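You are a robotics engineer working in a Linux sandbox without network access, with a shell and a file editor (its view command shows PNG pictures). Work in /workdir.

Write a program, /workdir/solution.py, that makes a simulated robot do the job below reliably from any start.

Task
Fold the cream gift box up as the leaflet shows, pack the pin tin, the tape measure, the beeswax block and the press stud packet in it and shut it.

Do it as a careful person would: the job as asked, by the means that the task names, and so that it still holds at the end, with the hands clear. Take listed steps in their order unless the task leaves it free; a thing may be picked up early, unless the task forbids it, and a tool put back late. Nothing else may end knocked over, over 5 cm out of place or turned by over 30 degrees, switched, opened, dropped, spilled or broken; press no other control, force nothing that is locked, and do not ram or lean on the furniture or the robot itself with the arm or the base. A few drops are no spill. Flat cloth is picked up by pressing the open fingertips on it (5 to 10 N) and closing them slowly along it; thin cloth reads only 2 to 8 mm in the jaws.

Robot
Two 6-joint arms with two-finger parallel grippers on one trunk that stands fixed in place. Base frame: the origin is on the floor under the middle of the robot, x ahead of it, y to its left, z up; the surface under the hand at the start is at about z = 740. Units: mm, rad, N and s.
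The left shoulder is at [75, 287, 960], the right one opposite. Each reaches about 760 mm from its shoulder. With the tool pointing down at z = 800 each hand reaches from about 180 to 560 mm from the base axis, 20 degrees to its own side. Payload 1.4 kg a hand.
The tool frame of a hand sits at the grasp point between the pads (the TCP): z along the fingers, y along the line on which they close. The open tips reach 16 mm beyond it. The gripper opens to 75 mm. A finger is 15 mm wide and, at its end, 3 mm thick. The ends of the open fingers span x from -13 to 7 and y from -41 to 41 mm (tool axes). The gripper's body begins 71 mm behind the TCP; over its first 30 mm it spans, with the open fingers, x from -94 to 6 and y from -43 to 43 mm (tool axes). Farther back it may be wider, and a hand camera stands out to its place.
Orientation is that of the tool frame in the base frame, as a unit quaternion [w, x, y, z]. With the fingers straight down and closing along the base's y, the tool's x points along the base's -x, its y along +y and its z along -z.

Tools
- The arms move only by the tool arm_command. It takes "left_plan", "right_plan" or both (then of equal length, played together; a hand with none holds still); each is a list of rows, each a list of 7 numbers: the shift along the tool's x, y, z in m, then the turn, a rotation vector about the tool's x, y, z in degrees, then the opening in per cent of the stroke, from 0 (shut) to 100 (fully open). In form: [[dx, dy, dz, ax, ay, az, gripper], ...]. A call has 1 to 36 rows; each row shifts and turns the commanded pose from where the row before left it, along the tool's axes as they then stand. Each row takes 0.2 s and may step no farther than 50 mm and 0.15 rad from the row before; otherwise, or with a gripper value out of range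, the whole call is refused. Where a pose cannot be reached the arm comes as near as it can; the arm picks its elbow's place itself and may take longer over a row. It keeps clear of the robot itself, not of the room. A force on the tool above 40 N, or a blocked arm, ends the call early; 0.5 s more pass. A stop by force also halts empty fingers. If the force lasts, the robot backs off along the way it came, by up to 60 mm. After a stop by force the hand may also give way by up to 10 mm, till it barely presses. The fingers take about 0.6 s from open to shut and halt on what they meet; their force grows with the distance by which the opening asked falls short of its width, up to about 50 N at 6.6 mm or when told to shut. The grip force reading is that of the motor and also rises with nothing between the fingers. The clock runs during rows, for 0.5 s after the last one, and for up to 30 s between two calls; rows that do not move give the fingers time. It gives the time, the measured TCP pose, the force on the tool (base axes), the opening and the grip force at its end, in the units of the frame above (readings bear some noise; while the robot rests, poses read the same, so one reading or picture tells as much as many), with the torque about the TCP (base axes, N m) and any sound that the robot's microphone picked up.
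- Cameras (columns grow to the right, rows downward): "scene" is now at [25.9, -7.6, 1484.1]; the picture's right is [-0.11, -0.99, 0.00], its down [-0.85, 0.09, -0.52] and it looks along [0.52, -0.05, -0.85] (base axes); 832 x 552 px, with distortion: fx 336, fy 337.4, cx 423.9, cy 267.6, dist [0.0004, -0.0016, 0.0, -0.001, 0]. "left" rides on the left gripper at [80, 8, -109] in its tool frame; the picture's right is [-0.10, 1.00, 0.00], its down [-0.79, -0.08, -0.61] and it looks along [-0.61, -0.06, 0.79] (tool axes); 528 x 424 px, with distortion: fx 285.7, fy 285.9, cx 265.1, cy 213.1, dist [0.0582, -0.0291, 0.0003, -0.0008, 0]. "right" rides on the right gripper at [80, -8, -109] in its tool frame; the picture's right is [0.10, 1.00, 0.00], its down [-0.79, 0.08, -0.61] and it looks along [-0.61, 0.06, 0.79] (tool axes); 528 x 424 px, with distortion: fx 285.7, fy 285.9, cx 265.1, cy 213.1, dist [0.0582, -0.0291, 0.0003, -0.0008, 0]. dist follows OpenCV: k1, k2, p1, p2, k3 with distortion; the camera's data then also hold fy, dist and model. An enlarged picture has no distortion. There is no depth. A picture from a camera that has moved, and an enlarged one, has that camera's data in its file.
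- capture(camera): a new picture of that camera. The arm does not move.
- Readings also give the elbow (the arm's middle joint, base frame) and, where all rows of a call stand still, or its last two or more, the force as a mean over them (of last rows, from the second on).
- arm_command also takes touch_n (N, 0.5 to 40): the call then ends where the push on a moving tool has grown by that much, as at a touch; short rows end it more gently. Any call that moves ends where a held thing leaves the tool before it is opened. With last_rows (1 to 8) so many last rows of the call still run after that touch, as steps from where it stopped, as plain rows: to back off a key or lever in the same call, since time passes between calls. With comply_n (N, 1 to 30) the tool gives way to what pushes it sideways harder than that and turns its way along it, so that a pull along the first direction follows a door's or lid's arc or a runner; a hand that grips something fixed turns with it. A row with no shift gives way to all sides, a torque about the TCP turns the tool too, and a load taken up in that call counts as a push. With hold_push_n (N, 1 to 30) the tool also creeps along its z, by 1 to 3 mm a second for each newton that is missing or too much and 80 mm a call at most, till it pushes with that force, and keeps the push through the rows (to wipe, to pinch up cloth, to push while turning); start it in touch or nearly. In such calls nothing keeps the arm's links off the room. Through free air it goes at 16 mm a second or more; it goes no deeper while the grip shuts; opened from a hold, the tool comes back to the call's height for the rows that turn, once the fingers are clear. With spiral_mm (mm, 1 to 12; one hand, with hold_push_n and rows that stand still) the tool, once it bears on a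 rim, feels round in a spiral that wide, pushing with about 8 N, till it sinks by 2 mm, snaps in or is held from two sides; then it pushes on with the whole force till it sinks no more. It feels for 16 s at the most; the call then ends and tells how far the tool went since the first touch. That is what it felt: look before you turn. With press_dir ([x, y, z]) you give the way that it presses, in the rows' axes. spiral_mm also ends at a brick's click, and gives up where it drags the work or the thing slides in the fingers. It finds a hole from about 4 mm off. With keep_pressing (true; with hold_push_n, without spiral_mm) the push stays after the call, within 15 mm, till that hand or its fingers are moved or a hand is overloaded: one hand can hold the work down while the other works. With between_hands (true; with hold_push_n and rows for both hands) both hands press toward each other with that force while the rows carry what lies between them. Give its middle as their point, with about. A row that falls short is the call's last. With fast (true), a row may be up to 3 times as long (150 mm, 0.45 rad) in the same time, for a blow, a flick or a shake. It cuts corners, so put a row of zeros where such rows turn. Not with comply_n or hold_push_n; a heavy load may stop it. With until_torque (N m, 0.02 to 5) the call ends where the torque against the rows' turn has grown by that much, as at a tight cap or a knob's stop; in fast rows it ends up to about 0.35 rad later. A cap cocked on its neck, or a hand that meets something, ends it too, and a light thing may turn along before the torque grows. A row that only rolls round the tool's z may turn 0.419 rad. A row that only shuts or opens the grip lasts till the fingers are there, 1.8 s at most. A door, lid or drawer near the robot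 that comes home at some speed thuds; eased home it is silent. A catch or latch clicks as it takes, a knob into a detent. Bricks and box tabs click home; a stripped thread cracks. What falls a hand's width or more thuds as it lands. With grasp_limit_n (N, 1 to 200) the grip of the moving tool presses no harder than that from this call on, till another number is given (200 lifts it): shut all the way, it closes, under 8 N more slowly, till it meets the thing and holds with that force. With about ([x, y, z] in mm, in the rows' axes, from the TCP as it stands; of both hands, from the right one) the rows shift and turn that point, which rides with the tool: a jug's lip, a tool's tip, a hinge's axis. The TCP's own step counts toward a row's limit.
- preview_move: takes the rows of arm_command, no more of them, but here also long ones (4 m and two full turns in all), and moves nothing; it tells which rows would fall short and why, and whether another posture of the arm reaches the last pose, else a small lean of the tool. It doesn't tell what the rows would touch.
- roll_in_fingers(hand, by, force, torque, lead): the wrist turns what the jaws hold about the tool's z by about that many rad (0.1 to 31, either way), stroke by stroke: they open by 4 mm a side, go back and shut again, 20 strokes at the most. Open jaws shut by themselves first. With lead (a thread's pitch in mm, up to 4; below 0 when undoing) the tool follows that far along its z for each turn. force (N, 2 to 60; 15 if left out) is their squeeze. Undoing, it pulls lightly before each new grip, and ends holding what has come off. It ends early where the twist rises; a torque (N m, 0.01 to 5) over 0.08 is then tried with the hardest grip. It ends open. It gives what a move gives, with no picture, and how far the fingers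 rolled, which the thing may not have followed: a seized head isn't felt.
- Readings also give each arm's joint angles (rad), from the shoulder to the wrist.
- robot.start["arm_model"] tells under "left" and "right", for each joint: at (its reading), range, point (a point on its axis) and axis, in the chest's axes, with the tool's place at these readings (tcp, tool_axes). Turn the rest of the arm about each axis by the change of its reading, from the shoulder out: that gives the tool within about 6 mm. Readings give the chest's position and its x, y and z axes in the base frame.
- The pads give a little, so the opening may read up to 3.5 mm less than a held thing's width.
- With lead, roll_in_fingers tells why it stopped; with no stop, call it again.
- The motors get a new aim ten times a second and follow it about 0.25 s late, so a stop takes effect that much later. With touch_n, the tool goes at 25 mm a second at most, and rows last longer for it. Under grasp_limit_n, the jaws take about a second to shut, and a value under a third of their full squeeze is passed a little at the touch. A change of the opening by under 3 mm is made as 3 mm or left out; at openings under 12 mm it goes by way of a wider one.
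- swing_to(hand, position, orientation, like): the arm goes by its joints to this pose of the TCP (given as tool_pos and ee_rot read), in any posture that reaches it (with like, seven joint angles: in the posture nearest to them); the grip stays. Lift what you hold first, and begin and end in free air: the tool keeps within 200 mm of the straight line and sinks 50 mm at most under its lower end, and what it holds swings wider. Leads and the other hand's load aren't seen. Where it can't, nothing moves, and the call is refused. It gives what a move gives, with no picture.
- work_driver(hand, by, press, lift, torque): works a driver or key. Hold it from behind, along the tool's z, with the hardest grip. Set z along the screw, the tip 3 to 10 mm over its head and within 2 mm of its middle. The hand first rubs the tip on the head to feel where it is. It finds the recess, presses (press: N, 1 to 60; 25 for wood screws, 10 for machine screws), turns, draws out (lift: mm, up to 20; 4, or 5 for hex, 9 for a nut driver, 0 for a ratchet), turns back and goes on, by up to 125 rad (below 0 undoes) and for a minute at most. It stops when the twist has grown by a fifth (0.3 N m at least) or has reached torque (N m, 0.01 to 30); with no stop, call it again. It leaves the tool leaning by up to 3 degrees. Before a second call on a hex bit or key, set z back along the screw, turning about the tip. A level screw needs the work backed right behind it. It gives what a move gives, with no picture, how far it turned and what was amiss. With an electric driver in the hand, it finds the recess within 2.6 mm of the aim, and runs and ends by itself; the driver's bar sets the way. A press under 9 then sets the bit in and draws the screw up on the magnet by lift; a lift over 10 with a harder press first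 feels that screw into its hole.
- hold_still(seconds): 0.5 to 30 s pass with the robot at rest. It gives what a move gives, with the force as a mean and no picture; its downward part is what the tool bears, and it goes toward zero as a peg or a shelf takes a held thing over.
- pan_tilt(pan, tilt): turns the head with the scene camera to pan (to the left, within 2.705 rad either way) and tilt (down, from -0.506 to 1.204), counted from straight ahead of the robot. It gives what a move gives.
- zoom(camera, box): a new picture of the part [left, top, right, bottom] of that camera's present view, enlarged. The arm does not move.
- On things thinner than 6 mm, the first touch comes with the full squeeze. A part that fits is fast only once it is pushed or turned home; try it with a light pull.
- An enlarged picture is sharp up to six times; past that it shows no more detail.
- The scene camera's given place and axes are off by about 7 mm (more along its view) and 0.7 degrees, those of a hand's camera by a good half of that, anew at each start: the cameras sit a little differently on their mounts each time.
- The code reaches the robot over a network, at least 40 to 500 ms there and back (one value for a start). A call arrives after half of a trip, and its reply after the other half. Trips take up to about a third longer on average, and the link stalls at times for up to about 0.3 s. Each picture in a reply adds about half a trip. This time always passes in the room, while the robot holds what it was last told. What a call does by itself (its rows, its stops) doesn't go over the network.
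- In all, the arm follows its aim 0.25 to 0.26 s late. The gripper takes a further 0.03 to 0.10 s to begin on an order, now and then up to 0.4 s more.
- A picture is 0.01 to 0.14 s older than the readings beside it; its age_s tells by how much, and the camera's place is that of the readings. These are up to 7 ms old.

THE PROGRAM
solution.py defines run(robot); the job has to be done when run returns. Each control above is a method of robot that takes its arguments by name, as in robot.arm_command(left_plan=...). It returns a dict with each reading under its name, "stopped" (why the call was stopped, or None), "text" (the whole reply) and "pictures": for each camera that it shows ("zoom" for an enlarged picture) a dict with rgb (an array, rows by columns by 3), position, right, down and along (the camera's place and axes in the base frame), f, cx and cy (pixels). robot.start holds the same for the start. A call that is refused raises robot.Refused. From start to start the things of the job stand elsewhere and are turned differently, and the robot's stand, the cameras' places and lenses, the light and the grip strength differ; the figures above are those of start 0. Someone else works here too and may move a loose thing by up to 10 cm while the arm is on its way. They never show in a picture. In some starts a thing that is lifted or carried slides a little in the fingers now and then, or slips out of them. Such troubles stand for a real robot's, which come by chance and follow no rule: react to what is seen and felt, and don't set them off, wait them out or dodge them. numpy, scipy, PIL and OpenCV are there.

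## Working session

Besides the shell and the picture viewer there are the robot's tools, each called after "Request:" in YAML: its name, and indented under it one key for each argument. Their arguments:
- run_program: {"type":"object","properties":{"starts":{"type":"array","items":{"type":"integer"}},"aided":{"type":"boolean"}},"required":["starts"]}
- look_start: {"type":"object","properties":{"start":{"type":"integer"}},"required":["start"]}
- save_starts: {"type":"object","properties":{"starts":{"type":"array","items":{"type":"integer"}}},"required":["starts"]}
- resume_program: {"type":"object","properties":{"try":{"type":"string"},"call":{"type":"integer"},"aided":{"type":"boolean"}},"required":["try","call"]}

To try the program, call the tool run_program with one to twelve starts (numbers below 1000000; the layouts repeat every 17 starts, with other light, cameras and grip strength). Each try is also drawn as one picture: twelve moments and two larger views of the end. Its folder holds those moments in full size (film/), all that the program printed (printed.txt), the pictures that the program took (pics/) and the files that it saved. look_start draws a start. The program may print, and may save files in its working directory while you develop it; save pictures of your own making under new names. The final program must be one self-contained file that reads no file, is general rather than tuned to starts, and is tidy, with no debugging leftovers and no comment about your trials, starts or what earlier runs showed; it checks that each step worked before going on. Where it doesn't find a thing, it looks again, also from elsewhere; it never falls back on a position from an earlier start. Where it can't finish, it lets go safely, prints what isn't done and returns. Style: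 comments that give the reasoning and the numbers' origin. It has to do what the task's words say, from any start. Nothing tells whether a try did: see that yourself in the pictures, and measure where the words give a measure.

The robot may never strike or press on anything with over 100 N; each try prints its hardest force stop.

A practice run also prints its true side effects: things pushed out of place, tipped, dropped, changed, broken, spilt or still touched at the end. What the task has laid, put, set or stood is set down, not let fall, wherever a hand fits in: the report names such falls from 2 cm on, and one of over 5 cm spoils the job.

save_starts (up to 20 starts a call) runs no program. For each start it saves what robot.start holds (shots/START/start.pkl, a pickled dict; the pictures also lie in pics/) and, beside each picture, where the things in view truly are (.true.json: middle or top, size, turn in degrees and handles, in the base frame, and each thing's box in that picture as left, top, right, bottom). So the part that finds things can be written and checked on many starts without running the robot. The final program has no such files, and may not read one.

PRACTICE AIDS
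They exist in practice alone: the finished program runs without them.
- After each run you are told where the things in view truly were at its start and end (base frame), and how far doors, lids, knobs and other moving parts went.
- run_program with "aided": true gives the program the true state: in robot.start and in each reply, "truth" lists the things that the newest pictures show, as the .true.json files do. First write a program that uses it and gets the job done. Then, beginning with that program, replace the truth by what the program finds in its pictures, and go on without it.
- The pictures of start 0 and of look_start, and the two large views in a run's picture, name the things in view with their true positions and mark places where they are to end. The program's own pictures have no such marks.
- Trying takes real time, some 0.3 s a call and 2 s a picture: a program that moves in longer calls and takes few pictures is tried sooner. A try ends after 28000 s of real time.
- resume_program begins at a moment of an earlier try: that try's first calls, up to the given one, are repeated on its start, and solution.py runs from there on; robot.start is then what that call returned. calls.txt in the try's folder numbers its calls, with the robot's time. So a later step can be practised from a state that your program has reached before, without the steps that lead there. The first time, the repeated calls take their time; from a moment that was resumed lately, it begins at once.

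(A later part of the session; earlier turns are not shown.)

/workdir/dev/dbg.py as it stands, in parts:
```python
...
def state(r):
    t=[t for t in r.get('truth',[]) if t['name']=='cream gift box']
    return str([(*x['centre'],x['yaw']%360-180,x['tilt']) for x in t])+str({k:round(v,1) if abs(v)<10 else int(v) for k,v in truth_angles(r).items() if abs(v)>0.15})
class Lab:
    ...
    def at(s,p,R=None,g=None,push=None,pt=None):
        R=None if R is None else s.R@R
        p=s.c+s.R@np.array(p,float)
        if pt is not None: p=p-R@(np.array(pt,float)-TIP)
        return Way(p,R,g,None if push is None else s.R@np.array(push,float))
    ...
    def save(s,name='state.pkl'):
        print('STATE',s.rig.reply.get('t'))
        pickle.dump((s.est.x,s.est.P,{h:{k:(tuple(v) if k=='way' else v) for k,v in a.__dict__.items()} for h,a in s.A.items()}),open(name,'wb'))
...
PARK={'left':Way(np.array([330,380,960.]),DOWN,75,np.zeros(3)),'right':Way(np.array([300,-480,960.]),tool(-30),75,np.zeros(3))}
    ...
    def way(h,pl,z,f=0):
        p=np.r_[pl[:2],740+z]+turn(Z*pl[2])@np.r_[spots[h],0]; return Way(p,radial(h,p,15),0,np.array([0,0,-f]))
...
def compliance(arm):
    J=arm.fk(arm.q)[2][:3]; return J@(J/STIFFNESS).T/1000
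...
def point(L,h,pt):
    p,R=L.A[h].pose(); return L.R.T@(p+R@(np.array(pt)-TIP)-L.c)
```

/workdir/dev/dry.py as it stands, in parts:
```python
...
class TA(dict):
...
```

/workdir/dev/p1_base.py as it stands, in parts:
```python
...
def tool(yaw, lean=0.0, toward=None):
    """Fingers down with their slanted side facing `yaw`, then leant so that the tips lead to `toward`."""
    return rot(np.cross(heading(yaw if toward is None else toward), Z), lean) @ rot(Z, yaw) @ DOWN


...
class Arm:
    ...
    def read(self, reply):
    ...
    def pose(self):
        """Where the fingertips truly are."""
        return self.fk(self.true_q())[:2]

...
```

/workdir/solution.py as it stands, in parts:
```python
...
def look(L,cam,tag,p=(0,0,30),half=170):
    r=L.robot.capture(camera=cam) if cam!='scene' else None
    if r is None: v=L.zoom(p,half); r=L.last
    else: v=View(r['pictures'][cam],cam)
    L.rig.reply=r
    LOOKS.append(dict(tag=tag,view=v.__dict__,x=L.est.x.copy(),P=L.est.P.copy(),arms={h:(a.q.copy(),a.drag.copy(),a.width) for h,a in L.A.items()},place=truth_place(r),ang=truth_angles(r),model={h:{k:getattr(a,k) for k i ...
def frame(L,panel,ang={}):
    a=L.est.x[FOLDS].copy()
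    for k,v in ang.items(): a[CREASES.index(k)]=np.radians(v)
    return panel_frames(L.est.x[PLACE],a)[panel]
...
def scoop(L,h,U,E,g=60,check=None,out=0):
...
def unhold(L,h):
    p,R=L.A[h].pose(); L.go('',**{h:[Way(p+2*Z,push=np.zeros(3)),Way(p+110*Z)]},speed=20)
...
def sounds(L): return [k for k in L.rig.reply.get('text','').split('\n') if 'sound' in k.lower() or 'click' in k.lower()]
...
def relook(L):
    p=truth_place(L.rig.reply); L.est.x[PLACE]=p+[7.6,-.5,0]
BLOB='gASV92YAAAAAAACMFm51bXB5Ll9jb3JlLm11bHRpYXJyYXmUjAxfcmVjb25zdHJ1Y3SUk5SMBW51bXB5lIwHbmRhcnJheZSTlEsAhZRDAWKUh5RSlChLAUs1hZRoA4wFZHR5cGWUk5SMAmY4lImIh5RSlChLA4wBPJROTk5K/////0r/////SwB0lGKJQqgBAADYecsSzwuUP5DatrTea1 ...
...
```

```bash
cd /workdir; for f in dbg x1 x2 x3 e16 e17 t0 coll dry; do echo "#### $f"; cat dev/$f.py; done; cat dev/b.sh
```

```text
#### dbg

import pickle
LOG=[]
np.set_printoptions(precision=1, suppress=True, linewidth=220)
TN={'back wall':'back','front wall':'front','right side':'near','left side':'far','wall top':'rim','inner wall':'inner','right back ear':'near back ear','right front ear':'near front ear','left back ear':'far back ear','left front ear':'far front ear','right lid wing':'near wing','left lid wing':'far wing','lid':'lid','lid flap':'flap'}
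def truth_place(r):
    t=[t for t in r.get('truth',[]) if t['name']=='cream gift box']
    return np.array([*t[0]['centre'][:2],np.radians((t[0]['yaw'])%360-180)]) if t else None
def truth_angles(r): return {TN[t['name'][15:]]:t['now'] for t in r.get('truth',[]) if 'now' in t}
def state(r):
    t=[t for t in r.get('truth',[]) if t['name']=='cream gift box']
    return str([(*x['centre'],x['yaw']%360-180,x['tilt']) for x in t])+str({k:round(v,1) if abs(v)<10 else int(v) for k,v in truth_angles(r).items() if abs(v)>0.15})
class Lab:
    def __init__(s,robot,blob=None):
        if blob:
            import base64
            x,P,A,*sc=pickle.loads(base64.b64decode(blob)); s.robot=robot; s.rig=Rig.__new__(Rig); s.rig.robot=robot; s.rig.reply=robot.start; s.A=s.rig.arms={}
            for h,d in A.items(): s.A[h]=Arm.__new__(Arm); s.A[h].__dict__.update(d); s.A[h].way=Way(*d['way'])
            s.est=Estimate(s.rig); s.est.x,s.est.P=x,P; s.scene=s.view('scene'); return
        s.robot=robot; s.rig=Rig(robot); s.est=Estimate(s.rig); s.scene=View(robot.start['pictures']['scene'],'scene'); s.A=s.rig.arms
        p=truth_place(robot.start)
        if p is not None: s.est.forget(PLACE,[3,3,.02],p)
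    @property
    def R(s): return turn(Z*s.est.x[PLACE][2])
    @property
    def c(s): return np.r_[s.est.x[PLACE][:2],TABLE_Z]
    def at(s,p,R=None,g=None,push=None,pt=None):
        R=None if R is None else s.R@R
        p=s.c+s.R@np.array(p,float)
        if pt is not None: p=p-R@(np.array(pt,float)-TIP)
        return Way(p,R,g,None if push is None else s.R@np.array(push,float))
    def say(s,tag,*hs):
        o=f"{tag} "
        for h in hs:
            a=s.A[h]; p,R=a.pose(); o+=f"{h[0]}:{s.R.T@(p-s.c)} e{s.R.T@(p-a.way.p)} F{np.round(s.R.T@a.force).astype(int)} w{a.width:.0f} "
        print(o,state(s.rig.reply))
    def go(s,tag,settle=False,**kw):
        s.rig.move(**kw); hs=[h for h in SIDES if h in kw]
        if settle: s.rig.settle(*hs)
        if tag: s.say(tag,*hs)
        for h in SIDES:
            a=s.A[h]; r=s.rig.reply; LOG.append((h,a.command.copy(),a.q.copy(),a.drag.copy(),np.array(r[h+'_contact_force']),np.array(r[h+'_moment']),a.fk(a.q)[1:3]))
    def view(s,cam):
        return View(s.robot.capture(camera=cam)['pictures'][cam],cam)
    def zoom(s,p=(0,0,30),half=170):
        v=s.scene; l=(s.c+s.R@np.array(p,float)-v.p)@v.R; c=v.pixels(l); h=v.f[0]*half/l[2]
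        r=s.robot.zoom(camera='scene',box=[int(max(0,c[0]-1.5*h)),int(max(0,c[1]-h)),int(min(831,c[0]+1.5*h)),int(min(551,c[1]+h))])
        print('   zoom',state(r)); s.last=r; return View(r['pictures']['zoom'],'scene')
    def calibrate(s):
        e=s.est; park={'left':Way(np.array([330,380,960.]),DOWN,75),'right':Way(np.array([300,-480,960.]),tool(-30),75)}
        s.rig.move(left=[park['left']],right=[park['right']],speed=40)
        print('scene',e.see_outline(s.zoom((0,-70,0),220),48))
        for h,sg in (('right',-1),('left',1)):
            for k,(dx,dy,z,dyaw,dl) in enumerate(((0,0,130,0,0),(30,40,110,-55,10),(-20,40,110,55,10),(0,60,90,0,25))):
                P=s.c+[dx,dy*sg+30*sg-30,z]; d=P[:2]-[60,sg*300]; az=np.degrees(np.arctan2(d[1],d[0])); r=np.linalg.norm(d)
                s.rig.move(**{h:[Way(P,tool(az+dyaw,np.clip((r-380)/6,0,30)+dl,az))]},speed=40,rest=2); s.rig.settle(h,within=3)
                v=s.view(h); f=e.see_fingertips(v); n=e.see_outline(v,48)
                print(h,f,n,'%.2f'%np.median(np.abs(e.fitted[1])),e.x[OFFSET[h]]*1000,e.x[MOUNT[h]][:3],e.x[PLACE]*[1,1,57.3])
            s.rig.move(**{h:[park[h]]},speed=40)
    def save(s,name='state.pkl'):
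        print('STATE',s.rig.reply.get('t'))
        pickle.dump((s.est.x,s.est.P,{h:{k:(tuple(v) if k=='way' else v) for k,v in a.__dict__.items()} for h,a in s.A.items()}),open(name,'wb'))
    def tipzoom(s,h,pt=(0,0,16),half=44):
        v=View(s.robot.start['pictures'][h],h) if h in s.robot.start.get('pictures',{}) else None
        sg=1 if h=='left' else -1
        d=np.array(pt,float)-[80,8*sg,-109]; Rc=np.array([[-.1*sg,1,0],[-.79,-.08*sg,-.61],[-.61,-.06*sg,.79]]); l=Rc@d
        c=np.array([265,213])+286*l[:2]/l[2]
        r=s.robot.zoom(camera=h,box=[int(c[0]-half),int(c[1]-half*.8),int(c[0]+half),int(c[1]+half*.8)]); s.rig.reply=r; return View(r['pictures']['zoom'],h)
def run(robot):
    try: work(robot)
    finally: pickle.dump(LOG,open('log.pkl','wb'))
def radial(side,p,least=0,more=0):
    d=p[:2]-[60,300 if side=='left' else -300]; az=np.degrees(np.arctan2(d[1],d[0]))
    return tool(az,max(least,np.clip((np.linalg.norm(d)-440)/4.2,0,46))+more)
PARK={'left':Way(np.array([330,380,960.]),DOWN,75,np.zeros(3)),'right':Way(np.array([300,-480,960.]),tool(-30),75,np.zeros(3))}
def slide(L,goal,F=7):
    a=L.est.x[PLACE].copy(); b=np.array([goal[0],goal[1],np.radians(goal[2])]); spots={'left':(0,105),'right':(0,-200)}
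    def way(h,pl,z,f=0):
        p=np.r_[pl[:2],740+z]+turn(Z*pl[2])@np.r_[spots[h],0]; return Way(p,radial(h,p,15),0,np.array([0,0,-f]))
    L.go('',True,**{h:[way(h,a,70),way(h,a,10)] for h in SIDES})
    L.go('press',**{h:[way(h,a,2,F)] for h in SIDES},speed=3)
    p0={h:L.A[h].pose()[0] for h in SIDES}; Rb=turn(Z*a[2]); spots={h:(Rb.T@(p0[h]-np.r_[a[:2],0]))[:2] for h in SIDES}
    L.go('',**{h:[way(h,a+(b-a)*k,2,F) for k in (.25,.5,.75,1)] for h in SIDES},speed=8)
    for _ in range(3):
        e={h:(way(h,b,2).p-L.A[h].pose()[0])*[1,1,0] for h in SIDES}; print('  lag',e['left'][:2],e['right'][:2],state(L.rig.reply))
        if max(np.linalg.norm(x) for x in e.values())<4: break
        L.go('',**{h:[Way(L.A[h].way.p+e[h])] for h in SIDES},speed=5)
    p1={h:L.A[h].pose()[0] for h in SIDES}
    L.go('',**{h:[Way(p1[h]+3*Z,push=np.zeros(3)),Way(p1[h]+70*Z)] for h in SIDES},speed=15)
    L.go('',**{h:[PARK[h]] for h in SIDES})
    L.est.forget(PLACE,[10,10,.05],b); print(L.est.see_outline(L.zoom((0,-70,0),220),24),L.est.x[PLACE]*[1,1,57.3])
def compliance(arm):
    J=arm.fk(arm.q)[2][:3]; return J@(J/STIFFNESS).T/1000
def hold(L,h,p,F=20,R=None):
    R=(tool(-75,40) if h=='left' else tool(25,40)) if R is None else R
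    L.go('',**{h:[L.at([*p,110],R,0,[0,0,0])]}); L.go('',True,**{h:[L.at([*p,12],R)]},speed=15)
    L.go('',**{h:[L.at([*p,3],R)]},speed=3)
    L.go('hold',**{h:[L.at([*p,3],R,push=[0,0,-F])]},speed=3)
def point(L,h,pt):
    p,R=L.A[h].pose(); return L.R.T@(p+R@(np.array(pt)-TIP)-L.c)
#### x1
SPRING=26.7
LOOKS=[]
def look(L,cam,tag,p=(0,0,30),half=170):
    r=L.robot.capture(camera=cam) if cam!='scene' else None
    if r is None: v=L.zoom(p,half); r=L.last
    else: v=View(r['pictures'][cam],cam)
    L.rig.reply=r
    LOOKS.append(dict(tag=tag,view=v.__dict__,x=L.est.x.copy(),P=L.est.P.copy(),arms={h:(a.q.copy(),a.drag.copy(),a.width) for h,a in L.A.items()},place=truth_place(r),ang=truth_angles(r),model={h:{k:getattr(a,k) for k in ('q0','points','axes','R0','tip0')} for h,a in L.A.items()})); pickle.dump(LOOKS,open('looks.pkl','wb')); return v
def frame(L,panel,ang={}):
    a=L.est.x[FOLDS].copy()
    for k,v in ang.items(): a[CREASES.index(k)]=np.radians(v)
    return panel_frames(L.est.x[PLACE],a)[panel]
def setang(L,ang,spread=3):
    for k,v in ang.items():
        i=FOLDS.start+CREASES.index(k); L.est.forget(slice(i,i+1),[np.radians(spread)],np.radians(v))
def getang(L,k): return np.degrees(L.est.x[FOLDS][CREASES.index(k)])
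def on(L,panel,ang,pt,phi,flip,g,off=0):
    R,t=frame(L,panel,ang); z=heading(phi); y=flip*Z
    return Way(R@np.r_[pt,off]+t,R@np.c_[np.cross(y,z),y,z],g,np.zeros(3))
def axis(L,crease):
    w=PANELS[crease][2]; return frame(L,crease)[0]@np.array([w[1],-w[0],0.])
def bend(L,h,panel,crease,rest,tag=''):
    """gripped: turn crease till it would rest at `rest`, come back to there"""
    arm=L.A[h]; a0=getang(L,crease); p0,R0=arm.pose(); Rf,tf=frame(L,panel); ax=axis(L,crease); sg=np.sign(rest-a0)
    def way(a):
        R,t=frame(L,panel,{crease:a}); S=R@Rf.T; return Way(S@(p0-tf)+t,S@R0)
    now=lambda:a0+np.degrees(rotvec(arm.pose()[1]@R0.T)@ax)
    top=rest+sg*SPRING
    while not can(arm,way(top+sg*2)): top-=sg*2
    cmd=top
    L.go('',**{h:[way(a) for a in np.linspace(a0,top,2+int(abs(top-a0)/8))[1:]]},speed=8,spin=.1)
    o=f'{crease} {a0:.0f}->{top:.0f}: {now():.1f}/{truth_angles(L.rig.reply).get(crease,-9)}'
    for _ in range(2):
        if sg*(top-now())<1.5: break
        cmd+=np.clip(top-now(),-3,3); L.go('',**{h:[way(cmd)]},speed=8,spin=.1); o+=f' {now():.1f}/{truth_angles(L.rig.reply).get(crease,-9)}'
    rest=now()-sg*SPRING
    L.go('',**{h:[way(a) for a in np.linspace(cmd,rest,4)[1:]]},speed=8,spin=.1); setang(L,{crease:rest})
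    print(o,f'back {now():.1f}/{truth_angles(L.rig.reply).get(crease,-9)} e',L.R.T@(arm.pose()[0]-arm.way.p),'w',arm.width)
def scoop(L,h,U,E,g=60,check=None,out=0):
    s=1 if h=='right' else -1; pt=(6*(out>0),-s*g/2,16); z0=0; arm=L.A[h]
    where=lambda:point(L,h,pt)
    a=lambda d,z,l=7:L.at([U,E+s*d,z+z0],tool(0,l,90*s)@rot(Y,-out),g,[0,0,0],pt=pt)
    go=lambda *w,**k:L.go('',k.pop('settle',False),**{h:list(w)},**k)
    def note():
        p=where(); o.append('(%.1f %.1f|%.1f)'%(s*(p[1]-E),p[2]-z0,truth_angles(L.rig.reply).get(check,-9)))
    go(a(-14,80))
    c=L.R.T@compliance(arm)@L.R@Y*s; k=.5*c[2]/c[1]*s; O=4+2.7*abs(c[1])
    for n in range(5):
        o=[]
        for stroke in range(2):
            go(a(-9,10),a(-8,5),speed=8,settle=True)
            go(a(-6,-7),speed=2); note(); z0=min(z0+1,where()[2])
            go(a(0,-3),a(10,-2),a(O,(O-10)*k-1),speed=3); note()
            go(a(O,2.5+O*k),speed=1.2,rest=0); note()
            if stroke==0: go(a(0,3),a(-8,5),speed=3,rest=0); note(); o.append('\n')
        for over,z,l in ((O,4,15),(O,7,30),(O,9,45),(O+7,10,50),(32,12,50)):
            go(a(over,z+min(O,15)*k,l),speed=1.5,spin=.08,rest=0); note()
        print('z0 %.1f'%z0,*o)
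        if truth_angles(L.rig.reply).get(check,0)>8: return
        go(a(-20,30),speed=10)
    raise Trouble('scoop')
def can(arm,way):
    q=arm.ik(way.p,way.R,arm.aim+arm.offset)
    return q is not None and q[2]>.6 and np.all(np.abs(q-arm.offset-arm.limits.mean(1))<np.ptp(arm.limits,axis=1)/2-.08)
def side_wall(L,h,wall,ear,strokes):
    s=1 if h=='right' else -1; pt=(-129*s,-105*s)
    scoop(L,h,-130 if s>0 else 122,-136.3*s,check=ear,out=0 if s>0 else 10)
    look(L,h,'scooped')
    w=lambda ang,ga,g,off=0:on(L,ear,ang,pt,90*s-ga,s,g,off)
    L.go('ear',**{h:[w({ear:a},0,g,g/2-1) for a,g in zip(np.linspace(40,46+SPRING,9),np.linspace(55,16,9))]},speed=5)
    L.go('',**{h:[w({ear:45},0,16)]},speed=5); setang(L,{ear:45})
    for n in range(7):
        th=getang(L,wall)
        if th>87: break
        ga=next(g for g in np.arange(min(1.13*th+6,88),th-25,-3) if can(L.A[h],w({},g,16))); print('   ga',ga)
        L.go('',True,**{h:[w({},ga,16)]},speed=8)
        L.go('',**{h:[Way(None,grip=0)]},rest=3)
        bend(L,h,ear,wall,min(90,ga+(48 if s>0 else 52)-SPRING))
        L.go('',**{h:[Way(None,grip=16)]},rest=2)
        look(L,h,wall); t=truth_angles(L.rig.reply); print('   rest',t.get(wall),t.get(ear)); setang(L,{wall:t.get(wall,getang(L,wall))})
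    p,R=L.A[h].pose(); L.go('out',**{h:[Way(p-45*R[:,2]),Way(p-45*R[:,2]+50*Z)]},speed=15)
def unhold(L,h):
    p,R=L.A[h].pose(); L.go('',**{h:[Way(p+2*Z,push=np.zeros(3)),Way(p+110*Z)]},speed=20)
#### x2
def TA(L,k): return truth_angles(L.rig.reply).get(k,-9)
def bear(L,h,ways,frames,most=12,gain=.8,watch=(),speed=8):
    """follow ways in contact; the push (kept in the given frames) grows with the lag"""
    arm=L.A[h]; f=np.zeros(3); done=[]; o=''
    for w,R in zip(ways,frames):
        done.append(w._replace(push=R@f)); L.go('',**{h:[done[-1]]},speed=speed)
        lag=w.p-arm.pose()[0]; f=f+gain*R.T@np.linalg.solve(compliance(arm),lag); f*=min(1,most/max(np.linalg.norm(f),1e-6))
        o+='|'+' '.join('%.0f'%TA(L,k) for k in watch)+' e%.0f,%.0f,%.0f f%.1f,%.1f,%.1f'%(*(R.T@lag),*f)
    print(o); return done
def lift_wall(L,h,wall,ear):
    s=1 if h=='right' else -1; pt=(-129*s,-105*s)
    scoop(L,h,-130 if s>0 else 122,-136.3*s,check=ear,out=0 if s>0 else 10)
    w=lambda ang,ga,g,off=0:on(L,ear,ang,pt,90*s-ga,s,g,off)
    ga=next(g for g in np.arange(6,-25,-3) if can(L.A[h],w({ear:38},g,16))); print('   ga',ga)
    L.go('ear',**{h:[w({ear:38},ga,g,g/2-1) for g in (55,40,28,16)]},speed=5); setang(L,{ear:38})
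    L.go('',**{h:[w({},ga,16)]},speed=5); L.go('',**{h:[Way(None,grip=0)]},rest=3)
    arm=L.A[h]; p0,R0=arm.pose(); Rf,tf=frame(L,ear)
    def way(a):
        R,t=frame(L,ear,{wall:a}); S=R@Rf.T; return Way(S@(p0-tf)+t,S@R0)
    top=56
    while not can(arm,way(top+2)): top-=2
    L.go('top',**{h:[way(a) for a in np.linspace(0,top,8)[1:]]},speed=8,spin=.1)
    rest=.55*(top-10)
    L.go('',**{h:[way(a) for a in np.linspace(top,rest,4)[1:]]},speed=8,spin=.1); L.go('',**{h:[Way(None,grip=24)]},rest=2)
    p,R=arm.pose(); L.go('out',**{h:[Way(p-45*R[:,2]),Way(p-45*R[:,2]+50*Z)]},speed=15); setang(L,{wall:rest,ear:17})
def push_wall(L,h,wall,peak,v=0,wait=0):
    sg=-1 if wall=='near' else 1; g=44; R=tool(-90*sg,30,70) if sg<0 else tool(-90,38,-90); pt=(7,g/2,16); arm=L.A[h]
    P=lambda d,z,f=(0,0):L.at([sg*(96+d),v,z],R,g,[sg*f[0],0,f[1]],pt=pt)
    cs=lambda a:np.array([np.cos(np.radians(a)),np.sin(np.radians(a))])
    a=getang(L,wall); d0,z0=55*cs(a)+[14,-16]; z0=max(5,z0)
    L.go('',**{h:[P(d0,85)]}); L.go('',True,**{h:[P(d0,z0)]},speed=15)
    f=.5; bias=np.zeros(2); done=[]; ear=wall+(' back ear' if sg<0 else ' front ear'); goal=a
    for n in range(24):
        last=goal; goal=min(a+13,peak)
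        want=np.array([55*cs(goal)[0]+1,max(5,min(43,55*cs(a)[1]-10))]) if goal<90 else 42*cs(goal)+[1,1.6]
        m=cs(max(goal,80)+90); f+=.03*(goal-last)
        done.append((goal,P(*(want+bias),f*m))); L.go('',**{h:[done[-1][1]]},speed=8)
        p=point(L,h,pt); now=np.array([sg*p[0]-96,p[2]]); lag=want-now
        a=max(a,np.degrees(np.arccos(min(1,(now[0]-1)/55)) if now[0]>1 else np.arctan2(now[1]-1.6,now[0]-1)))
        m3=L.R@[sg*m[0],0,m[1]]; f=np.clip(f+.6*(lag@m)/(m3@compliance(arm)@m3),0,9)
        bias=np.clip(bias+.5*(lag-m*(lag@m)),-8,8)
        print('%.0f/%.0f f%.1f'%(a,TA(L,wall),f),end='|')
        if a>peak-2: break
    if wait: L.rig.note(L.robot.hold_still(seconds=wait))
    L.say('\npeak',h)
    back=[w._replace(p=w.p+3*Z) for a,w in done if a>.5*peak][::-1]
    L.go('',**{h:back+[P(55*cs(.5*peak)[0]+20,48),P(30,85)]},speed=10); setang(L,{wall:.55*(peak-7.5)}); L.say('rest',h)
#### x3
def sounds(L): return [k for k in L.rig.reply.get('text','').split('\n') if 'sound' in k.lower() or 'click' in k.lower()]
def fold_ear(L,h,ear,peak,lean=30,wait=0):
    wall=ear.split()[0]; su=1 if wall=='far' else -1; sv=1 if 'front' in ear else -1; arm=L.A[h]; o=ear+': '
    cs=lambda a:np.array([np.sin(np.radians(a)),np.cos(np.radians(a))])
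    def P(d,z,g,finger,R,f=(0,0)): return L.at([su*(96+z*np.cos(np.radians(getang(L,wall)))-d[0]),sv*(77.3+d[1]),z],R,g,[-su*f[0],sv*f[1],0],pt=(-6,finger*su*sv*g/2,16))
    def go(*w,**k):
        nonlocal o
        L.go('',k.pop('settle',False),**{h:list(w)},**k); o+='%.0f/%.0f e%.0f,%.0f,%.0f | '%(TA(L,ear),TA(L,wall),*(L.R.T@(arm.pose()[0]-arm.way.p)))
    force=lambda a,r:1.1/r*(.45*a+8)*cs(a+90)
    if getang(L,ear)<40:
        R=rot(Y,7.5*su-1.5)@tool(-90*sv,38); first=lambda a:P(42*cs(a),15,70,1,R,force(a,44))
        du0=min(-14,59*cs(getang(L,ear))[0]-12)
        L.go('',**{h:[P((du0,30),75,70,1,R)]}); go(P((du0,30),15,70,1,R),speed=15,settle=True)
        for A in ((-15,0,15,30),(45,60),(75,90)): go(*[first(a) for a in A],speed=6)
        L.go('',**{h:[first(a)._replace(push=np.zeros(3)) for a in (70,50,35)]+[P((24,40),75,70,1,R)]},speed=12); o+='rest %.0f\n  '%TA(L,ear)
    R=tool(-90*sv,lean); r=38; setang(L,{wall:90})
    L.go('',**{h:[P((28,50),75,62,-1,R)]}); go(P((28,50),30,62,-1,R),speed=15,settle=True)
    arc=lambda a:P(r*cs(a),30,62 if a<105 else r*cs(a)[0]-1,-1,R,force(a,r)*[a<90,1])
    for A in ((60,75,90,104),(110,),(122,135)): go(*[arc(a) for a in A],speed=6,rest=2)
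    g=3.2+r*np.tan(np.radians(180-peak))
    go(*[P((gg,-r),30,gg,-1,R,(0,-.6)) for gg in np.linspace(arm.way.grip,g,4)[1:]],speed=5,rest=3)
    d=77.3-sv*point(L,h,(-6,0,16))[1]; o+='w%.1f d%.1f -> %.0f'%(arm.width,d,180-np.degrees(np.arctan2(arm.width-3.2,d)))
    if wait: L.rig.note(L.robot.hold_still(seconds=wait))
    go(*[arc(a)._replace(push=np.zeros(3)) for a in (135,122,110)],speed=8)
    L.go('',**{h:[arc(a)._replace(push=np.zeros(3)) for a in (95,70)]+[P((36,16),85,62,-1,R)]},speed=10); setang(L,{ear:.55*(peak-7.5)})
    print(o,'rest %.1f/%.1f'%(TA(L,ear),TA(L,wall)))
def front_wall(L):
    h='left'; arm=L.A[h]; W=('front','rim','inner','near front ear','far front ear','near','far')
    def go(tag,*w,**k):
        L.go('',k.pop('settle',False),left=list(w),**k); print(tag,' '.join('%.0f'%TA(L,k) for k in W),'e',L.R.T@(arm.pose()[0]-arm.way.p),'w%.1f'%arm.width,*sounds(L))
    scoop(L,h,0,192.5,check='front')
    def P(v,z,lean,g,finger,f=(0,0)): return L.at([0,v,z],tool(0,lean,-90),g,[0,f[0],f[1]],pt=(0,finger*g/2,16))
    def face(a,top,s):
        R,t=frame(L,'inner',{'front':a,'rim':top/2,'inner':top/2}); p=L.R.T@(R@[0,139.4+s,-.8]+t-L.c); n=L.R.T@R[:,2]; return p[1],p[2],n[1:]
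    for A in ((15,25,35,45),(55,65),(72,80)):
        ws=[]
        for a in A:
            v,z,n=face(a,.2*a,25); ws.append(P(v,z,50,60,1,n*(.45*a+4)*.05))
        go('up',*ws,speed=8)
    go('back',*[P(*face(a,15,25)[:2],50,60,1) for a in (75,55,35)],P(200,50,50,60,1),speed=15)
    go('ready',P(195,74,40,52,-1),settle=True,speed=15)
    ws=[]
    for a,top in ((45,8),(57,12),(69,16),(80,20),(88,24)):
        v,z,n=face(a,top,38); ws.append(P(v+3,z,40,52,-1,n*(.45*a+4)*.042))
    go('lean',*ws,speed=6,rest=2)
    N=2.; a=24; C=np.array([77.2,55.8]); goal=a
    for _ in range(26):
        last=goal; goal=min(a+14,166); N+=.02*(goal-last); v,z,n=face(90,goal,np.interp(goal,[120,160],[38,30])); lean=np.interp(goal,[20,90,135],[40,20,0])
        g=np.clip((81-v)/np.cos(np.radians(lean)),6,60) if goal>=85 else 60
        f=N*n; f[0]=min(f[0],-2)
        go('roll %.0f N%.1f'%(goal,N),P(v+3*(goal<80),z,lean,g,-1,f),speed=6,rest=1)
        p=point(L,h,(0,-arm.width/2,16))[1:]; a=max(a,np.degrees(np.arctan2(C[0]-p[0],p[1]-C[1]))%360+4)
        m=L.R@np.r_[0,n]; N=np.clip(N+.6*((np.array([v,z])-p)@n)/(m@compliance(arm)@m),0,14)
        if a>160 or TA(L,'front')>108: break
    if TA(L,'front')<108:
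        go('pinch',P(74,25,0,6,-1,(-1,-1)),speed=5,rest=3)
        go('pinch',P(76,25,0,0,-1,(-1,-1)),speed=5,rest=3)
        go('open',P(62,25,0,30,-1),speed=8,rest=3)
    go('out',P(82,130,0,30,-1),speed=15)
def relook(L):
    p=truth_place(L.rig.reply); L.est.x[PLACE]=p+[7.6,-.5,0]
#### e16
def wall(L,h,name,v):
    peak=156
    for _ in range(3):
        push_wall(L,h,name,peak,v,20); r=TA(L,name); setang(L,{name:r})
        if r>88.5: break
        peak=min(172,peak+(89-r)/.55)
def work(robot):
    L=Lab(robot,BLOB); at=L.at
    hold(L,'left',(30,45),14,tool(-20,33,-65))
    lift_wall(L,'right','near','near back ear'); wall(L,'right','near',-25)
    L.go('',right=[PARK['right']]); unhold(L,'left'); L.go('',left=[PARK['left']]); look(L,'scene','near up')
    hold(L,'right',(-30,-45),14,tool(0,28,55))
    lift_wall(L,'left','far','far front ear'); wall(L,'left','far',25)
    L.go('',left=[PARK['left']]); unhold(L,'right'); L.go('',right=[PARK['right']]); look(L,'scene','walls up'); L.save('s1.pkl')
    setang(L,{k:v for k,v in truth_angles(L.rig.reply).items()}); setang(L,{'near front ear':-30,'far front ear':-20})
    hold(L,'left',(0,60),14,tool(-20,33,-65))
    fold_ear(L,'right','near back ear',160,30); fold_ear(L,'right','far back ear',160,30)
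    L.go('',right=[PARK['right']]); unhold(L,'left'); L.go('',left=[PARK['left']]); look(L,'scene','back ears')
    hold(L,'right',(-15,-45),14,tool(10,28,70))
    fold_ear(L,'left','near front ear',162,30); fold_ear(L,'left','far front ear',162,33)
    L.go('',left=[at([0,170,120],tool(0,10,-90),75)]); look(L,'left','ears'); look(L,'scene','ears'); L.save('s2.pkl')
    front_wall(L)
    L.go('',left=[PARK['left']]); unhold(L,'right'); L.go('',right=[PARK['right']]); look(L,'scene','front'); L.save()
#### e17
def work(robot):
    L=Lab(robot,BLOB); at=L.at
    setang(L,{'near':92,'far':92,'near back ear':-33,'far back ear':-33,'near front ear':-33,'far front ear':-33})
    hold(L,'left',(0,60),14,tool(-20,33,-65)); relook(L)
    fold_ear(L,'right','near back ear',160,30); fold_ear(L,'right','far back ear',160,30)
    L.go('',right=[PARK['right']]); unhold(L,'left'); L.go('',left=[PARK['left']]); relook(L)
    hold(L,'right',(-15,-45),14,tool(10,28,70)); relook(L); look(L,'scene','back ears')
    fold_ear(L,'left','near front ear',158,30); fold_ear(L,'left','far front ear',158,33)
    L.go('',left=[at([0,170,120],tool(0,10,-90),75)]); relook(L); look(L,'left','ears'); look(L,'scene','ears'); L.save('s2.pkl')
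    front_wall(L)
    L.go('',left=[PARK['left']]); unhold(L,'right'); L.go('',right=[PARK['right']]); relook(L); look(L,'scene','front'); L.save()
#### t0
import pickle
exec(open('/workdir/dev/p1_base.py').read()); exec(open('/workdir/dev/p2_model.py').read()); exec(open('/workdir/dev/coll.py').read())
np.set_printoptions(precision=0,suppress=True,linewidth=200)
st=pickle.load(open('/workdir/shots/0/start.pkl','rb')); A={h:Arm(st,h) for h in SIDES}
def check(tag,place,ang={},**hs):
    Rb=rot(Z,place[2]); c=np.array([place[0],place[1],740.]); qs={}; ws={}; o=tag+': '
    for h,(p,R,w,*pt) in hs.items():
        R=Rb@R; p=c+Rb@np.array(p,float)
        if pt: p=p-R@(np.array(pt[0],float)-TIP)
        a=A[h]; az=np.arctan2(p[1]-a.points[0][1],p[0]-60); q=a.ik(p,R,np.array([az*np.sign(a.axes[0][2]),.7,1.8,.6,1.57,0]))
        if q is None or (q<a.limits[:,0]).any() or (q>a.limits[:,1]).any(): o+=f'{h} UNREACHABLE {None if q is None else q*57.3} '; continue
        qs[h]=q; ws[h]=w; o+=f'{h[0]}{q*57.3} '
    fr=panel_frames([place[0],place[1],np.radians(place[2])],np.radians([ang.get(k,0) for k in CREASES]))
    print(o,' '.join(f'{k}={d:.0f}({n})' for k,(d,n) in clear(A,qs,ws,fr).items() if d<(60 if k=='hands' else 25)))
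def grip_pose(place,ang,panel,pt,phi,flip=1):
    """tool in world: tips at pt on panel, pointing along heading phi of flat blank, y = flip*normal"""
    R,t=panel_frames([place[0],place[1],np.radians(place[2])],np.radians([ang.get(k,0) for k in CREASES]))[panel]
    z=heading(phi); y=flip*Z; return R@np.r_[pt,0]+t, R@np.c_[np.cross(y,z),y,z]
def box_pose(place,p,R):
    Rb=rot(Z,place[2]); return np.array([place[0],place[1],740.])+Rb@np.array(p,float),Rb@R
def score(place,ang,skip=(),leaf=True,**hs):
    qs={};ws={}
    for h,(p,R,w) in hs.items():
        a=A[h]; az=np.arctan2(p[1]-a.points[0][1],p[0]-60); q=a.ik(p,R,np.array([az*np.sign(a.axes[0][2]),.7,1.8,.6,1.57,0]))
        if q is None: return '    X'
        bad=(q<a.limits[:,0]+.06)|(q>a.limits[:,1]-.06)
        if bad.any(): return '   j%d'%(np.argmax(bad)+1)
        qs[h]=q; ws[h]=w
    fr=panel_frames([place[0],place[1],np.radians(place[2])],np.radians([ang.get(k,0) for k in CREASES]))
    c=clear(A,qs,ws,fr); o={k[1] if k!='hands' else 'h':1e9 for k in c}
    for k,(d,n) in c.items():
        kk=k[1] if k!='hands' else 'h'; o[kk]=min(o[kk],d-(10 if kk=='h' else 0))
    if not leaf: o.pop('l')
    for h in hs:
        if h in skip: continue
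        f=cloud(A[h],qs[h],ws[h])['finger']; o['f']=min(o.get('f',1e9),f[:,2].min()-740+8)
    k=min(o,key=o.get); return '%4d%s'%(min(o[k],99),k)
def fingers(place,ang,h,p,R,w,pt=None,skip=('base',)):
    p,R=box_pose(place,p,R)
    if pt is not None: p=p-R@(np.array(pt,float)-TIP)
    a=hand_cloud(w)[0]; c=np.c_[p+(a[:,:3]-TIP)@R.T,a[:,3]]
    fr=panel_frames([place[0],place[1],np.radians(place[2])],np.radians([ang.get(k,0) for k in CREASES]))
    return min((round(d),k) for k,d in panel_dist(c,{k:v for k,v in fr.items() if k not in skip}).items())
#### coll
# offline clearance model (exec'ed after p1,p2)
def hand_cloud(w):
    F=[]
    for z in np.arange(15,-62,-7.):
        t=np.interp(z,[-55,-10,16],[27,7,2]); x0=np.interp(z,[-60,-30,16],[-94,-48,-6])
        for x in np.linspace(x0,7,2+int((7-x0)/9)):
            for s in (1,-1): F+=[(x,s*w/2,z,0),(x,s*(w/2+t),z,0)]
    B=[(x,y,z,6) for x in np.linspace(-88,0,6) for y in np.linspace(-41,41,6) for z in (-77,-86)]
    B+=[(-44,0,z,29) for z in (-110,-125,-140)]
    C=[(x,0,-119,7) for x in np.arange(-10,80,12)]+[(86,0,-116,17)]
    return [np.array(a,float) for a in (F,B,C)]
def cloud(arm,q,w):
    p,R,J,pts=arm.fk(q); ax=J[3:].T; o={}
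    for n,a in zip(('finger','body','cam'),hand_cloud(w)): o[n]=np.c_[p+(a[:,:3]-TIP)@R.T,a[:,3]]
    c5=pts[4]+ax[4]*39.4
    m=[np.r_[c5-ax[4]*d,30] for d in (0,20,40,58)]
    m+=[np.r_[c5-ax[4]*55*(1-k)+(pts[3]-c5)*k,30] for k in (.3,.6)]
    m+=[np.r_[pts[3]+ax[3]*d,33] for d in (-15,15)]
    o['wrist']=np.array(m)
    o['arm']=np.array([np.r_[pts[3]+(pts[2]-pts[3])*k,36] for k in np.linspace(.1,1,8)])
    return o
def dist(a,b):
    d=np.linalg.norm(a[:,None,:3]-b[None,:,:3],axis=2)-a[:,None,3]-b[None,:,3]; return d.min()
def panel_dist(a,frames):
    out={}
    for n,(R,t) in frames.items():
        l=(a[:,:3]-t)@R; P=np.array(PANELS[n][3],float); Q=np.roll(P,-1,0); e=Q-P
        k=np.clip(((l[:,None,:2]-P)*e).sum(2)/((e*e).sum(1)+1e-9),0,1); d=np.linalg.norm(l[:,None,:2]-P-k[...,None]*e,axis=2).min(1)
        cr=((P[:,1]>l[:,None,1])!=(Q[:,1]>l[:,None,1]))&(l[:,None,0]<P[:,0]+(l[:,None,1]-P[:,1])*e[:,0]/np.where(e[:,1]==0,1,e[:,1]))
        d[cr.sum(1)%2==1]=0
        out[n]=(np.hypot(d,l[:,2])-a[:,3]-.8).min()
    return out
def clear(arms,qs,ws,frames=None):
    C={h:cloud(arms[h],qs[h],ws[h]) for h in qs}; o={}
    if len(C)==2:
        d,n=min((dist(a,b),i+'-'+j) for i,a in C['left'].items() for j,b in C['right'].items()); o['hands']=(d,n)
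    for h,c in C.items():
        o[h[0]+'tab']=min(((a[:,2]-a[:,3]).min()-740,n) for n,a in c.items() if n!='finger')
        o[h[0]+'slab']=min(((np.linalg.norm(np.maximum(0,np.c_[a[:,0]-150,a[:,2]-845,np.abs(a[:,1])-450]),axis=1)-a[:,3]).min(),n) for n,a in c.items())
        o[h[0]+'leaf']=min((((560-a[:,0])*.866+(a[:,2]-740)*.5-a[:,3]+1000*(a[:,1]>60)+1000*(a[:,2]>1040)).min(),n) for n,a in c.items())
        if frames: o[h[0]+'box']=min((d,n+'-'+k) for n,a in c.items() if n!='finger' for k,d in panel_dist(a,frames).items())
    return o
#### dry
# dry run: ideal arms, no pictures; catches unreachable way points
import sys,pickle,json
src=open('/workdir/solution.py').read(); G={'__name__':'x'}; exec(src,G); np=G['np']
s=int(sys.argv[1]); st=pickle.load(open(f'/workdir/shots/{s}/start.pkl','rb')); st['truth']=json.load(open(f'/workdir/shots/{s}/pics/000_scene.true.json'))['things']
class Robot:
    start=st; rows=0; calls=0
    def arm_command(s,**k): s.rows+=len(next(iter(k.values()))); s.calls+=1; return st
    def capture(s,camera): return st
    def zoom(s,**k): return dict(st,pictures={'zoom':st['pictures']['scene']})
    def hold_still(s,**k): return st
def note(s,r):
    for a in s.arms.values(): a.q=a.aim+G['BACKLASH']*a.drag; a.width=a.grip
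    return r
G['Rig'].note=note; E=G['Estimate']; E.see_outline=lambda s,*a,**k:100; E.see_fingertips=lambda s,v:True; E.fitted=(0,[0]); G['print']=lambda *a,**k:None
G['Lab'].save=lambda *a:None
class TA(dict):
    def get(s,k,d=0): return d if d else 30
G['relook']=G['look']=lambda *a,**k:None
G['truth_angles']=lambda r:TA()
r=Robot(); G['run'](r); print('dry ok',r.calls,r.rows)
#!/bin/bash
# b.sh exp [state.pkl]
cd /workdir; (cat dev/p1_base.py dev/p2_model.py dev/dbg.py dev/x1.py dev/x2.py dev/x3.py; [ -n "$2" ] && echo "BLOB='$(base64 -w0 $2)'"; cat dev/$1.py) > solution.py; python3 -c "import ast;ast.parse(open('/workdir/solution.py').read())"
```

```bash
cd /workdir; cat > dev/x4.py <<'EOF'
def front_wall(L):
    h='left'; arm=L.A[h]; W=('front','rim','inner','near front ear','far front ear','near','far')
    def go(tag,*w,**k):
        L.go('',k.pop('settle',False),left=list(w),**k); print(tag,' '.join('%.0f'%TA(L,k) for k in W),'e',L.R.T@(arm.pose()[0]-arm.way.p),'w%.1f'%arm.width,*sounds(L))
    scoop(L,h,0,192.5,check='front')
    def P(v,z,lean,g,finger,f=(0,0)): return L.at([0,v,z],tool(0,lean,-90),g,[0,f[0],f[1]],pt=(0,finger*g/2,16))
    def face(a,top,s):
        R,t=frame(L,'inner',{'front':a,'rim':top/2,'inner':top/2}); p=L.R.T@(R@[0,139.4+s,-.8]+t-L.c); n=L.R.T@R[:,2]; return p[1],p[2],n[1:]
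    ws=[]
    for a in (15,25,35,45,55,65,72,80):
        v,z,n=face(a,.1*a,25); ws.append(P(v,z,50,60,1,n*(.45*a+4)*.05))
    go('up',*ws,speed=8)
    go('back',*[P(*face(a,5,25)[:2],50,60,1) for a in (75,55,35)],P(200,40,50,60,1),P(200,40,45,8,1),speed=15); L.save('s3.pkl')
    roll(L)
def roll(L):
    h='left'; arm=L.A[h]; W=('front','rim','inner','near front ear','far front ear','near','far')
    def go(tag,*w,**k):
        L.go('',k.pop('settle',False),left=list(w),**k); print(tag,' '.join('%.0f'%TA(L,k) for k in W),'e',L.R.T@(arm.pose()[0]-arm.way.p),'w%.1f'%arm.width,*sounds(L))
    def P(v,z,lean,g,finger,f=(0,0)): return L.at([0,v,z],tool(0,lean,-90),g,[0,f[0],f[1]],pt=(0,finger*g/2,16))
    def face(a,top,s):
        R,t=frame(L,'inner',{'front':a,'rim':top/2,'inner':top/2}); p=L.R.T@(R@[0,139.4+s,-.8]+t-L.c); n=L.R.T@R[:,2]; return p[1],p[2],n[1:]
    go('ready',P(185,42,45,8,-1),settle=True,speed=15)
    ws=[]
    for a,top in ((35,0),(45,2),(57,4),(69,6),(80,8),(88,10)):
        v,z,n=face(a,top,30); ws.append(P(v+3,z,45,8,-1,n*(.45*a+4)*.042))
    go('lean',*ws,speed=6,rest=2)
    N=2.; a=10; C=np.array([77.8,57.5]); goal=a
    for _ in range(26):
        last=goal; goal=min(a+14,135); N+=.02*(goal-last); v,z,n=face(90,goal,34); lean=np.interp(goal,[10,90,135],[45,15,0])
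        g=np.clip((81-v)/np.cos(np.radians(lean)),6,60) if goal>=85 else np.interp(goal,[10,50],[8,50])
        f=N*n; f[0]=min(f[0],-1.5)
        go('roll %.0f N%.1f'%(goal,N),P(v+3*(goal<80),z,lean,g,-1,f),speed=6,rest=1)
        p=point(L,h,(0,-arm.width/2,16))[1:]; a=max(a,np.degrees(np.arctan2(C[0]-p[0],p[1]-C[1]))+2)
        m=L.R@np.r_[0,n]; N=np.clip(N+.6*((np.array([v,z])-p)@n)/(m@compliance(arm)@m),0,14)
        if a>130 or TA(L,'front')>108: break
    look(L,'scene','mid')
    if TA(L,'front')<108:
        for g,z in ((22,30),(16,27),(11,25),(7,24),(4,24),(0,24)):
            go('pinch %d'%g,P(80,z,0,g,1,(-1.5,-N*g/30)),speed=5,rest=2)
        go('open',P(90,25,0,30,1),speed=8,rest=3)
    go('out',P(90,130,0,30,1),speed=15)
EOF
cat > dev/b.sh <<'EOF'
#!/bin/bash
# b.sh exp [state.pkl]
cd /workdir; (cat dev/p1_base.py dev/p2_model.py dev/dbg.py dev/x[0-9].py; [ -n "$2" ] && echo "BLOB='$(base64 -w0 $2)'"; cat dev/$1.py) > solution.py; python3 -c "import ast;ast.parse(open('/workdir/solution.py').read())"
EOF
cat > dev/e18.py <<'EOF'
def work(robot):
    L=Lab(robot,BLOB); at=L.at
    front_wall(L)
    L.go('',left=[PARK['left']]); unhold(L,'right'); L.go('',right=[PARK['right']]); relook(L); look(L,'scene','front'); L.save()
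EOF
dev/b.sh e18 runs/040_start1/s2.pkl; python3 dev/dry.py 1
```

```text
dry ok 41 257
```

Request:
resume_program:
  try: "040_start1"
  call: 297
  aided: true

```text
start 1: the program ran to its end; ended at 809 s after 56 calls; force stops 0; side effects: none; picture: runs/041_start1/film.png
truly, at the start (base frame, mm): cream gift box middle [390.0, -72.0, 741.0], turned -171.0 degrees; pin tin middle [363.0, 257.0, 749.0], turned -130.0 degrees; cream gift box inside top [390.0, -73.0, 742.0], turned -171.0 degrees; tape measure middle [277.0, 201.0, 750.0], turned 71.0 degrees; beeswax block middle [636.0, 234.0, 749.0], turned 78.0 degrees; press stud packet middle [453.0, 190.0, 749.0], turned 133.0 degrees; cream gift box right front ear middle [251.0, 14.0, 741.0], turned to -0.0 degrees (shut 90.0, open 0.0); cream gift box right side middle [268.0, -91.0, 741.0], turned to 0.0 degrees (shut 90.0, open 0.0); cream gift box front wall middle [373.0, 34.0, 741.0], turned to -0.0 degrees (shut 90.0, open 0.0); cream gift box inner wall middle [364.0, 93.0, 741.0], turned to -0.0 degrees (shut 90.0, open 0.0); cream gift box wall top middle [368.0, 64.0, 741.0], turned to -0.0 degrees (shut 90.0, open 0.0); cream gift box right back ear middle [285.0, -196.0, 741.0], turned to 0.0 degrees (shut 90.0, open 0.0); cream gift box back wall middle [407.0, -177.0, 741.0], turned to -0.0 degrees (shut 90.0, open 0.0); cream gift box left front ear middle [495.0, 53.0, 741.0], turned to -0.0 degrees (shut 90.0, open 0.0); cream gift box left side middle [512.0, -52.0, 741.0], turned to 0.0 degrees (shut 90.0, open 0.0); cream gift box right lid wing middle [311.0, -301.0, 741.0], turned to 0.0 degrees (shut 90.0, open 0.0)
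truly, at the end (base frame, mm): cream gift box middle [380.0, -117.0, 741.0], turned -171.0 degrees; pin tin middle [363.0, 257.0, 749.0], turned -130.0 degrees; cream gift box inside top [381.0, -118.0, 742.0], turned -171.0 degrees; tape measure middle [277.0, 201.0, 750.0], turned 71.0 degrees; beeswax block middle [636.0, 234.0, 749.0], turned 78.0 degrees; press stud packet middle [453.0, 190.0, 749.0], turned 133.0 degrees; cream gift box right lid wing middle [300.0, -346.0, 741.0], turned to 0.1 degrees (shut 90.0, open 0.0); cream gift box lid flap middle [426.0, -424.0, 741.0], turned to 0.0 degrees (shut 90.0, open 0.0); cream gift box lid middle [412.0, -325.0, 741.0], turned to -0.0 degrees (shut 90.0, open 0.0); cream gift box right back ear middle [327.0, -206.0, 768.0], turned to 84.6 degrees (shut 90.0, open 0.0); cream gift box back wall middle [396.0, -223.0, 741.0], turned to 0.0 degrees (shut 90.0, open 0.0); cream gift box left lid wing middle [525.0, -312.0, 741.0], turned to 0.1 degrees (shut 90.0, open 0.0); cream gift box left back ear middle [458.0, -185.0, 768.0], turned to 87.4 degrees (shut 90.0, open 0.0); cream gift box right side middle [286.0, -131.0, 769.0], turned to 90.5 degrees (shut 90.0, open 0.0); cream gift box wall top middle [364.0, -6.0, 787.0], turned to 60.9 degrees (shut 90.0, open 0.0)
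truly, parts that move: cream gift box right front ear turns from 90 (shut) to 0 (open) degrees: -0 at the start, -32.8 to 160.6 on the way, 88.9 at the end; cream gift box right side turns from 90 (shut) to 0 (open) degrees: 0 at the start, 0 to 94 on the way, 90.5 at the end; cream gift box front wall turns from 90 (shut) to 0 (open) degrees: -0 at the start, -0 to 90.5 on the way, 51.9 at the end; cream gift box inner wall turns from 90 (shut) to 0 (open) degrees: -0 at the start, -0 to 77.5 on the way, 42.1 at the end; cream gift box wall top turns from 90 (shut) to 0 (open) degrees: -0 at the start, -0 to 102.8 on the way, 60.9 at the end; cream gift box right back ear turns from 90 (shut) to 0 (open) degrees: 0 at the start, -32.8 to 154.9 on the way, 84.6 at the end; cream gift box back wall turns from 90 (shut) to 0 (open) degrees: -0 at the start, -0 to -0 on the way, 0 at the end; cream gift box left front ear turns from 90 (shut) to 0 (open) degrees: -0 at the start, -35.1 to 156.5 on the way, 88.1 at the end
z0 -1.6 (-4.3 -1.5|-0.0) (0.2 0.3|-0.0) (0.5 1.9|0.9) (-9.1 0.3|0.1) 
 (-6.6 -0.0|0.1) (0.6 0.3|0.0) (0.7 0.9|0.5) (0.9 0.5|0.2) (1.3 0.6|0.6) (9.5 4.7|5.4) (19.8 6.2|7.7) (28.0 10.0|10.1)
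up 81 6 6 89 89 84 89 e [ 2.6 -4.3  5.8] w60.1
back 38 1 1 89 87 84 89 e [3.3 1.  1.4] w8.6
STATE 750.1
ready 38 1 1 89 87 84 89 e [ 1.5 -1.1  0.4] w8.6
lean 89 4 3 90 90 84 89 e [-0.6 -2.9  2.8] w8.6
roll 24 N2.3 90 10 10 91 90 84 89 e [-0.4 -2.4  2.3] w22.6
roll 33 N3.0 90 16 14 91 90 84 89 e [-0.1 -5.1  3.9] w32.8
roll 45 N3.5 90 25 14 92 90 84 89 e [ 0.  -7.1  5.7] w44.9
roll 55 N4.4 90 35 14 93 90 84 89 e [ 0.4 -8.3  4.7] w49.5
roll 65 N5.2 90 46 13 94 90 84 89 e [-0.1 -7.8  1.3] w49.9
roll 78 N5.4 90 61 13 95 90 85 89 e [-0.3 -5.9 -1.8] w49.9
roll 92 N5.3 90 80 12 95 90 88 89 e [-0.8 -0.3 -4.5] w39.8
roll 111 N5.0 90 97 12 93 90 90 90 e [-0.6 -0.3 -2.9] w36.7
roll 128 N5.1 90 102 14 92 90 90 90 e [-0.6 -0.9  2.4] w32.8
roll 135 N5.5 90 103 19 91 90 90 90 e [-0.7 -1.1  4.5] w30.0
roll 135 N5.8 90 103 19 90 90 90 90 e [-0.8 -1.1  4.4] w30.0
roll 135 N6.2 90 103 19 90 90 90 90 e [-0.9 -1.   4.3] w30.0
roll 135 N6.5 90 103 22 90 90 90 90 e [-1.1 -0.8  3.4] w30.0
roll 135 N6.8 90 103 24 90 90 90 90 e [-1.  -0.6  2. ] w30.0
roll 135 N6.9 90 103 24 90 90 90 90 e [-1.  -0.6  1.5] w30.0
   zoom [(380.0, -117.0, 741.0, 9.0, 0)]{'rim': 102, 'inner': 24, 'front': 90, 'near back ear': 84, 'far front ear': 90, 'near front ear': 90, 'far back ear': 87, 'near': 90, 'far': 90}
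pinch 22 90 103 48 90 90 90 90 e [-0.6  0.7 -0.5] w20.3
pinch 16 90 102 60 90 90 90 90 e [-1.2  0.3  1.6] w14.8
pinch 11 90 99 64 90 90 90 90 e [-0.3 -1.5  3.7] w13.7
pinch 7 89 96 68 90 90 90 90 e [-0.4 -2.7  4.8] w12.5
pinch 4 89 95 70 90 90 90 90 e [-0.3 -4.1  4.9] w12.5
pinch 0 89 91 76 90 90 90 90 e [-0.3 -6.   5.1] w11.7
open 89 90 78 90 90 90 90 e [0.7 3.7 4.4] w30.4
out 52 61 42 89 88 90 90 e [-0.2  5.6 -4.6] w30.4
   zoom [(380.0, -117.0, 741.0, 9.0, 0)]{'near back ear': 84, 'far back ear': 87, 'near': 90, 'rim': 60}
STATE None
```

```bash
cd /workdir; tail -32 runs/041_start1/calls.txt | cut -c1-150; ls runs/041_start1/pics | tail -5; grep -n "750.1" runs/041_start1/calls.txt | cut -c1-100
```

```text
322 752.8 s arm_command
323 754.2 s arm_command
324 755.5 s arm_command
325 761.5 s arm_command
326 763.1 s arm_command
327 764.5 s arm_command
328 766.0 s arm_command
329 767.3 s arm_command
330 768.6 s arm_command
331 770.0 s arm_command
332 771.6 s arm_command
333 773.2 s arm_command
334 774.7 s arm_command
335 776.3 s arm_command
336 777.7 s arm_command
337 779.1 s arm_command
338 780.6 s arm_command
339 782.0 s arm_command
340 783.3 s arm_command
341 783.7 s zoom
342 785.7 s arm_command
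343 787.2 s arm_command
344 788.8 s arm_command
345 790.4 s arm_command
346 791.9 s arm_command
347 793.5 s arm_command
348 795.2 s arm_command
349 797.8 s arm_command
350 801.9 s arm_command
351 804.8 s arm_command
352 808.4 s arm_command
353 808.8 s zoom
353_scene.png
398_zoom.json
398_zoom.png
410_zoom.json
410_zoom.png
320:320 750.1 s arm_command
```

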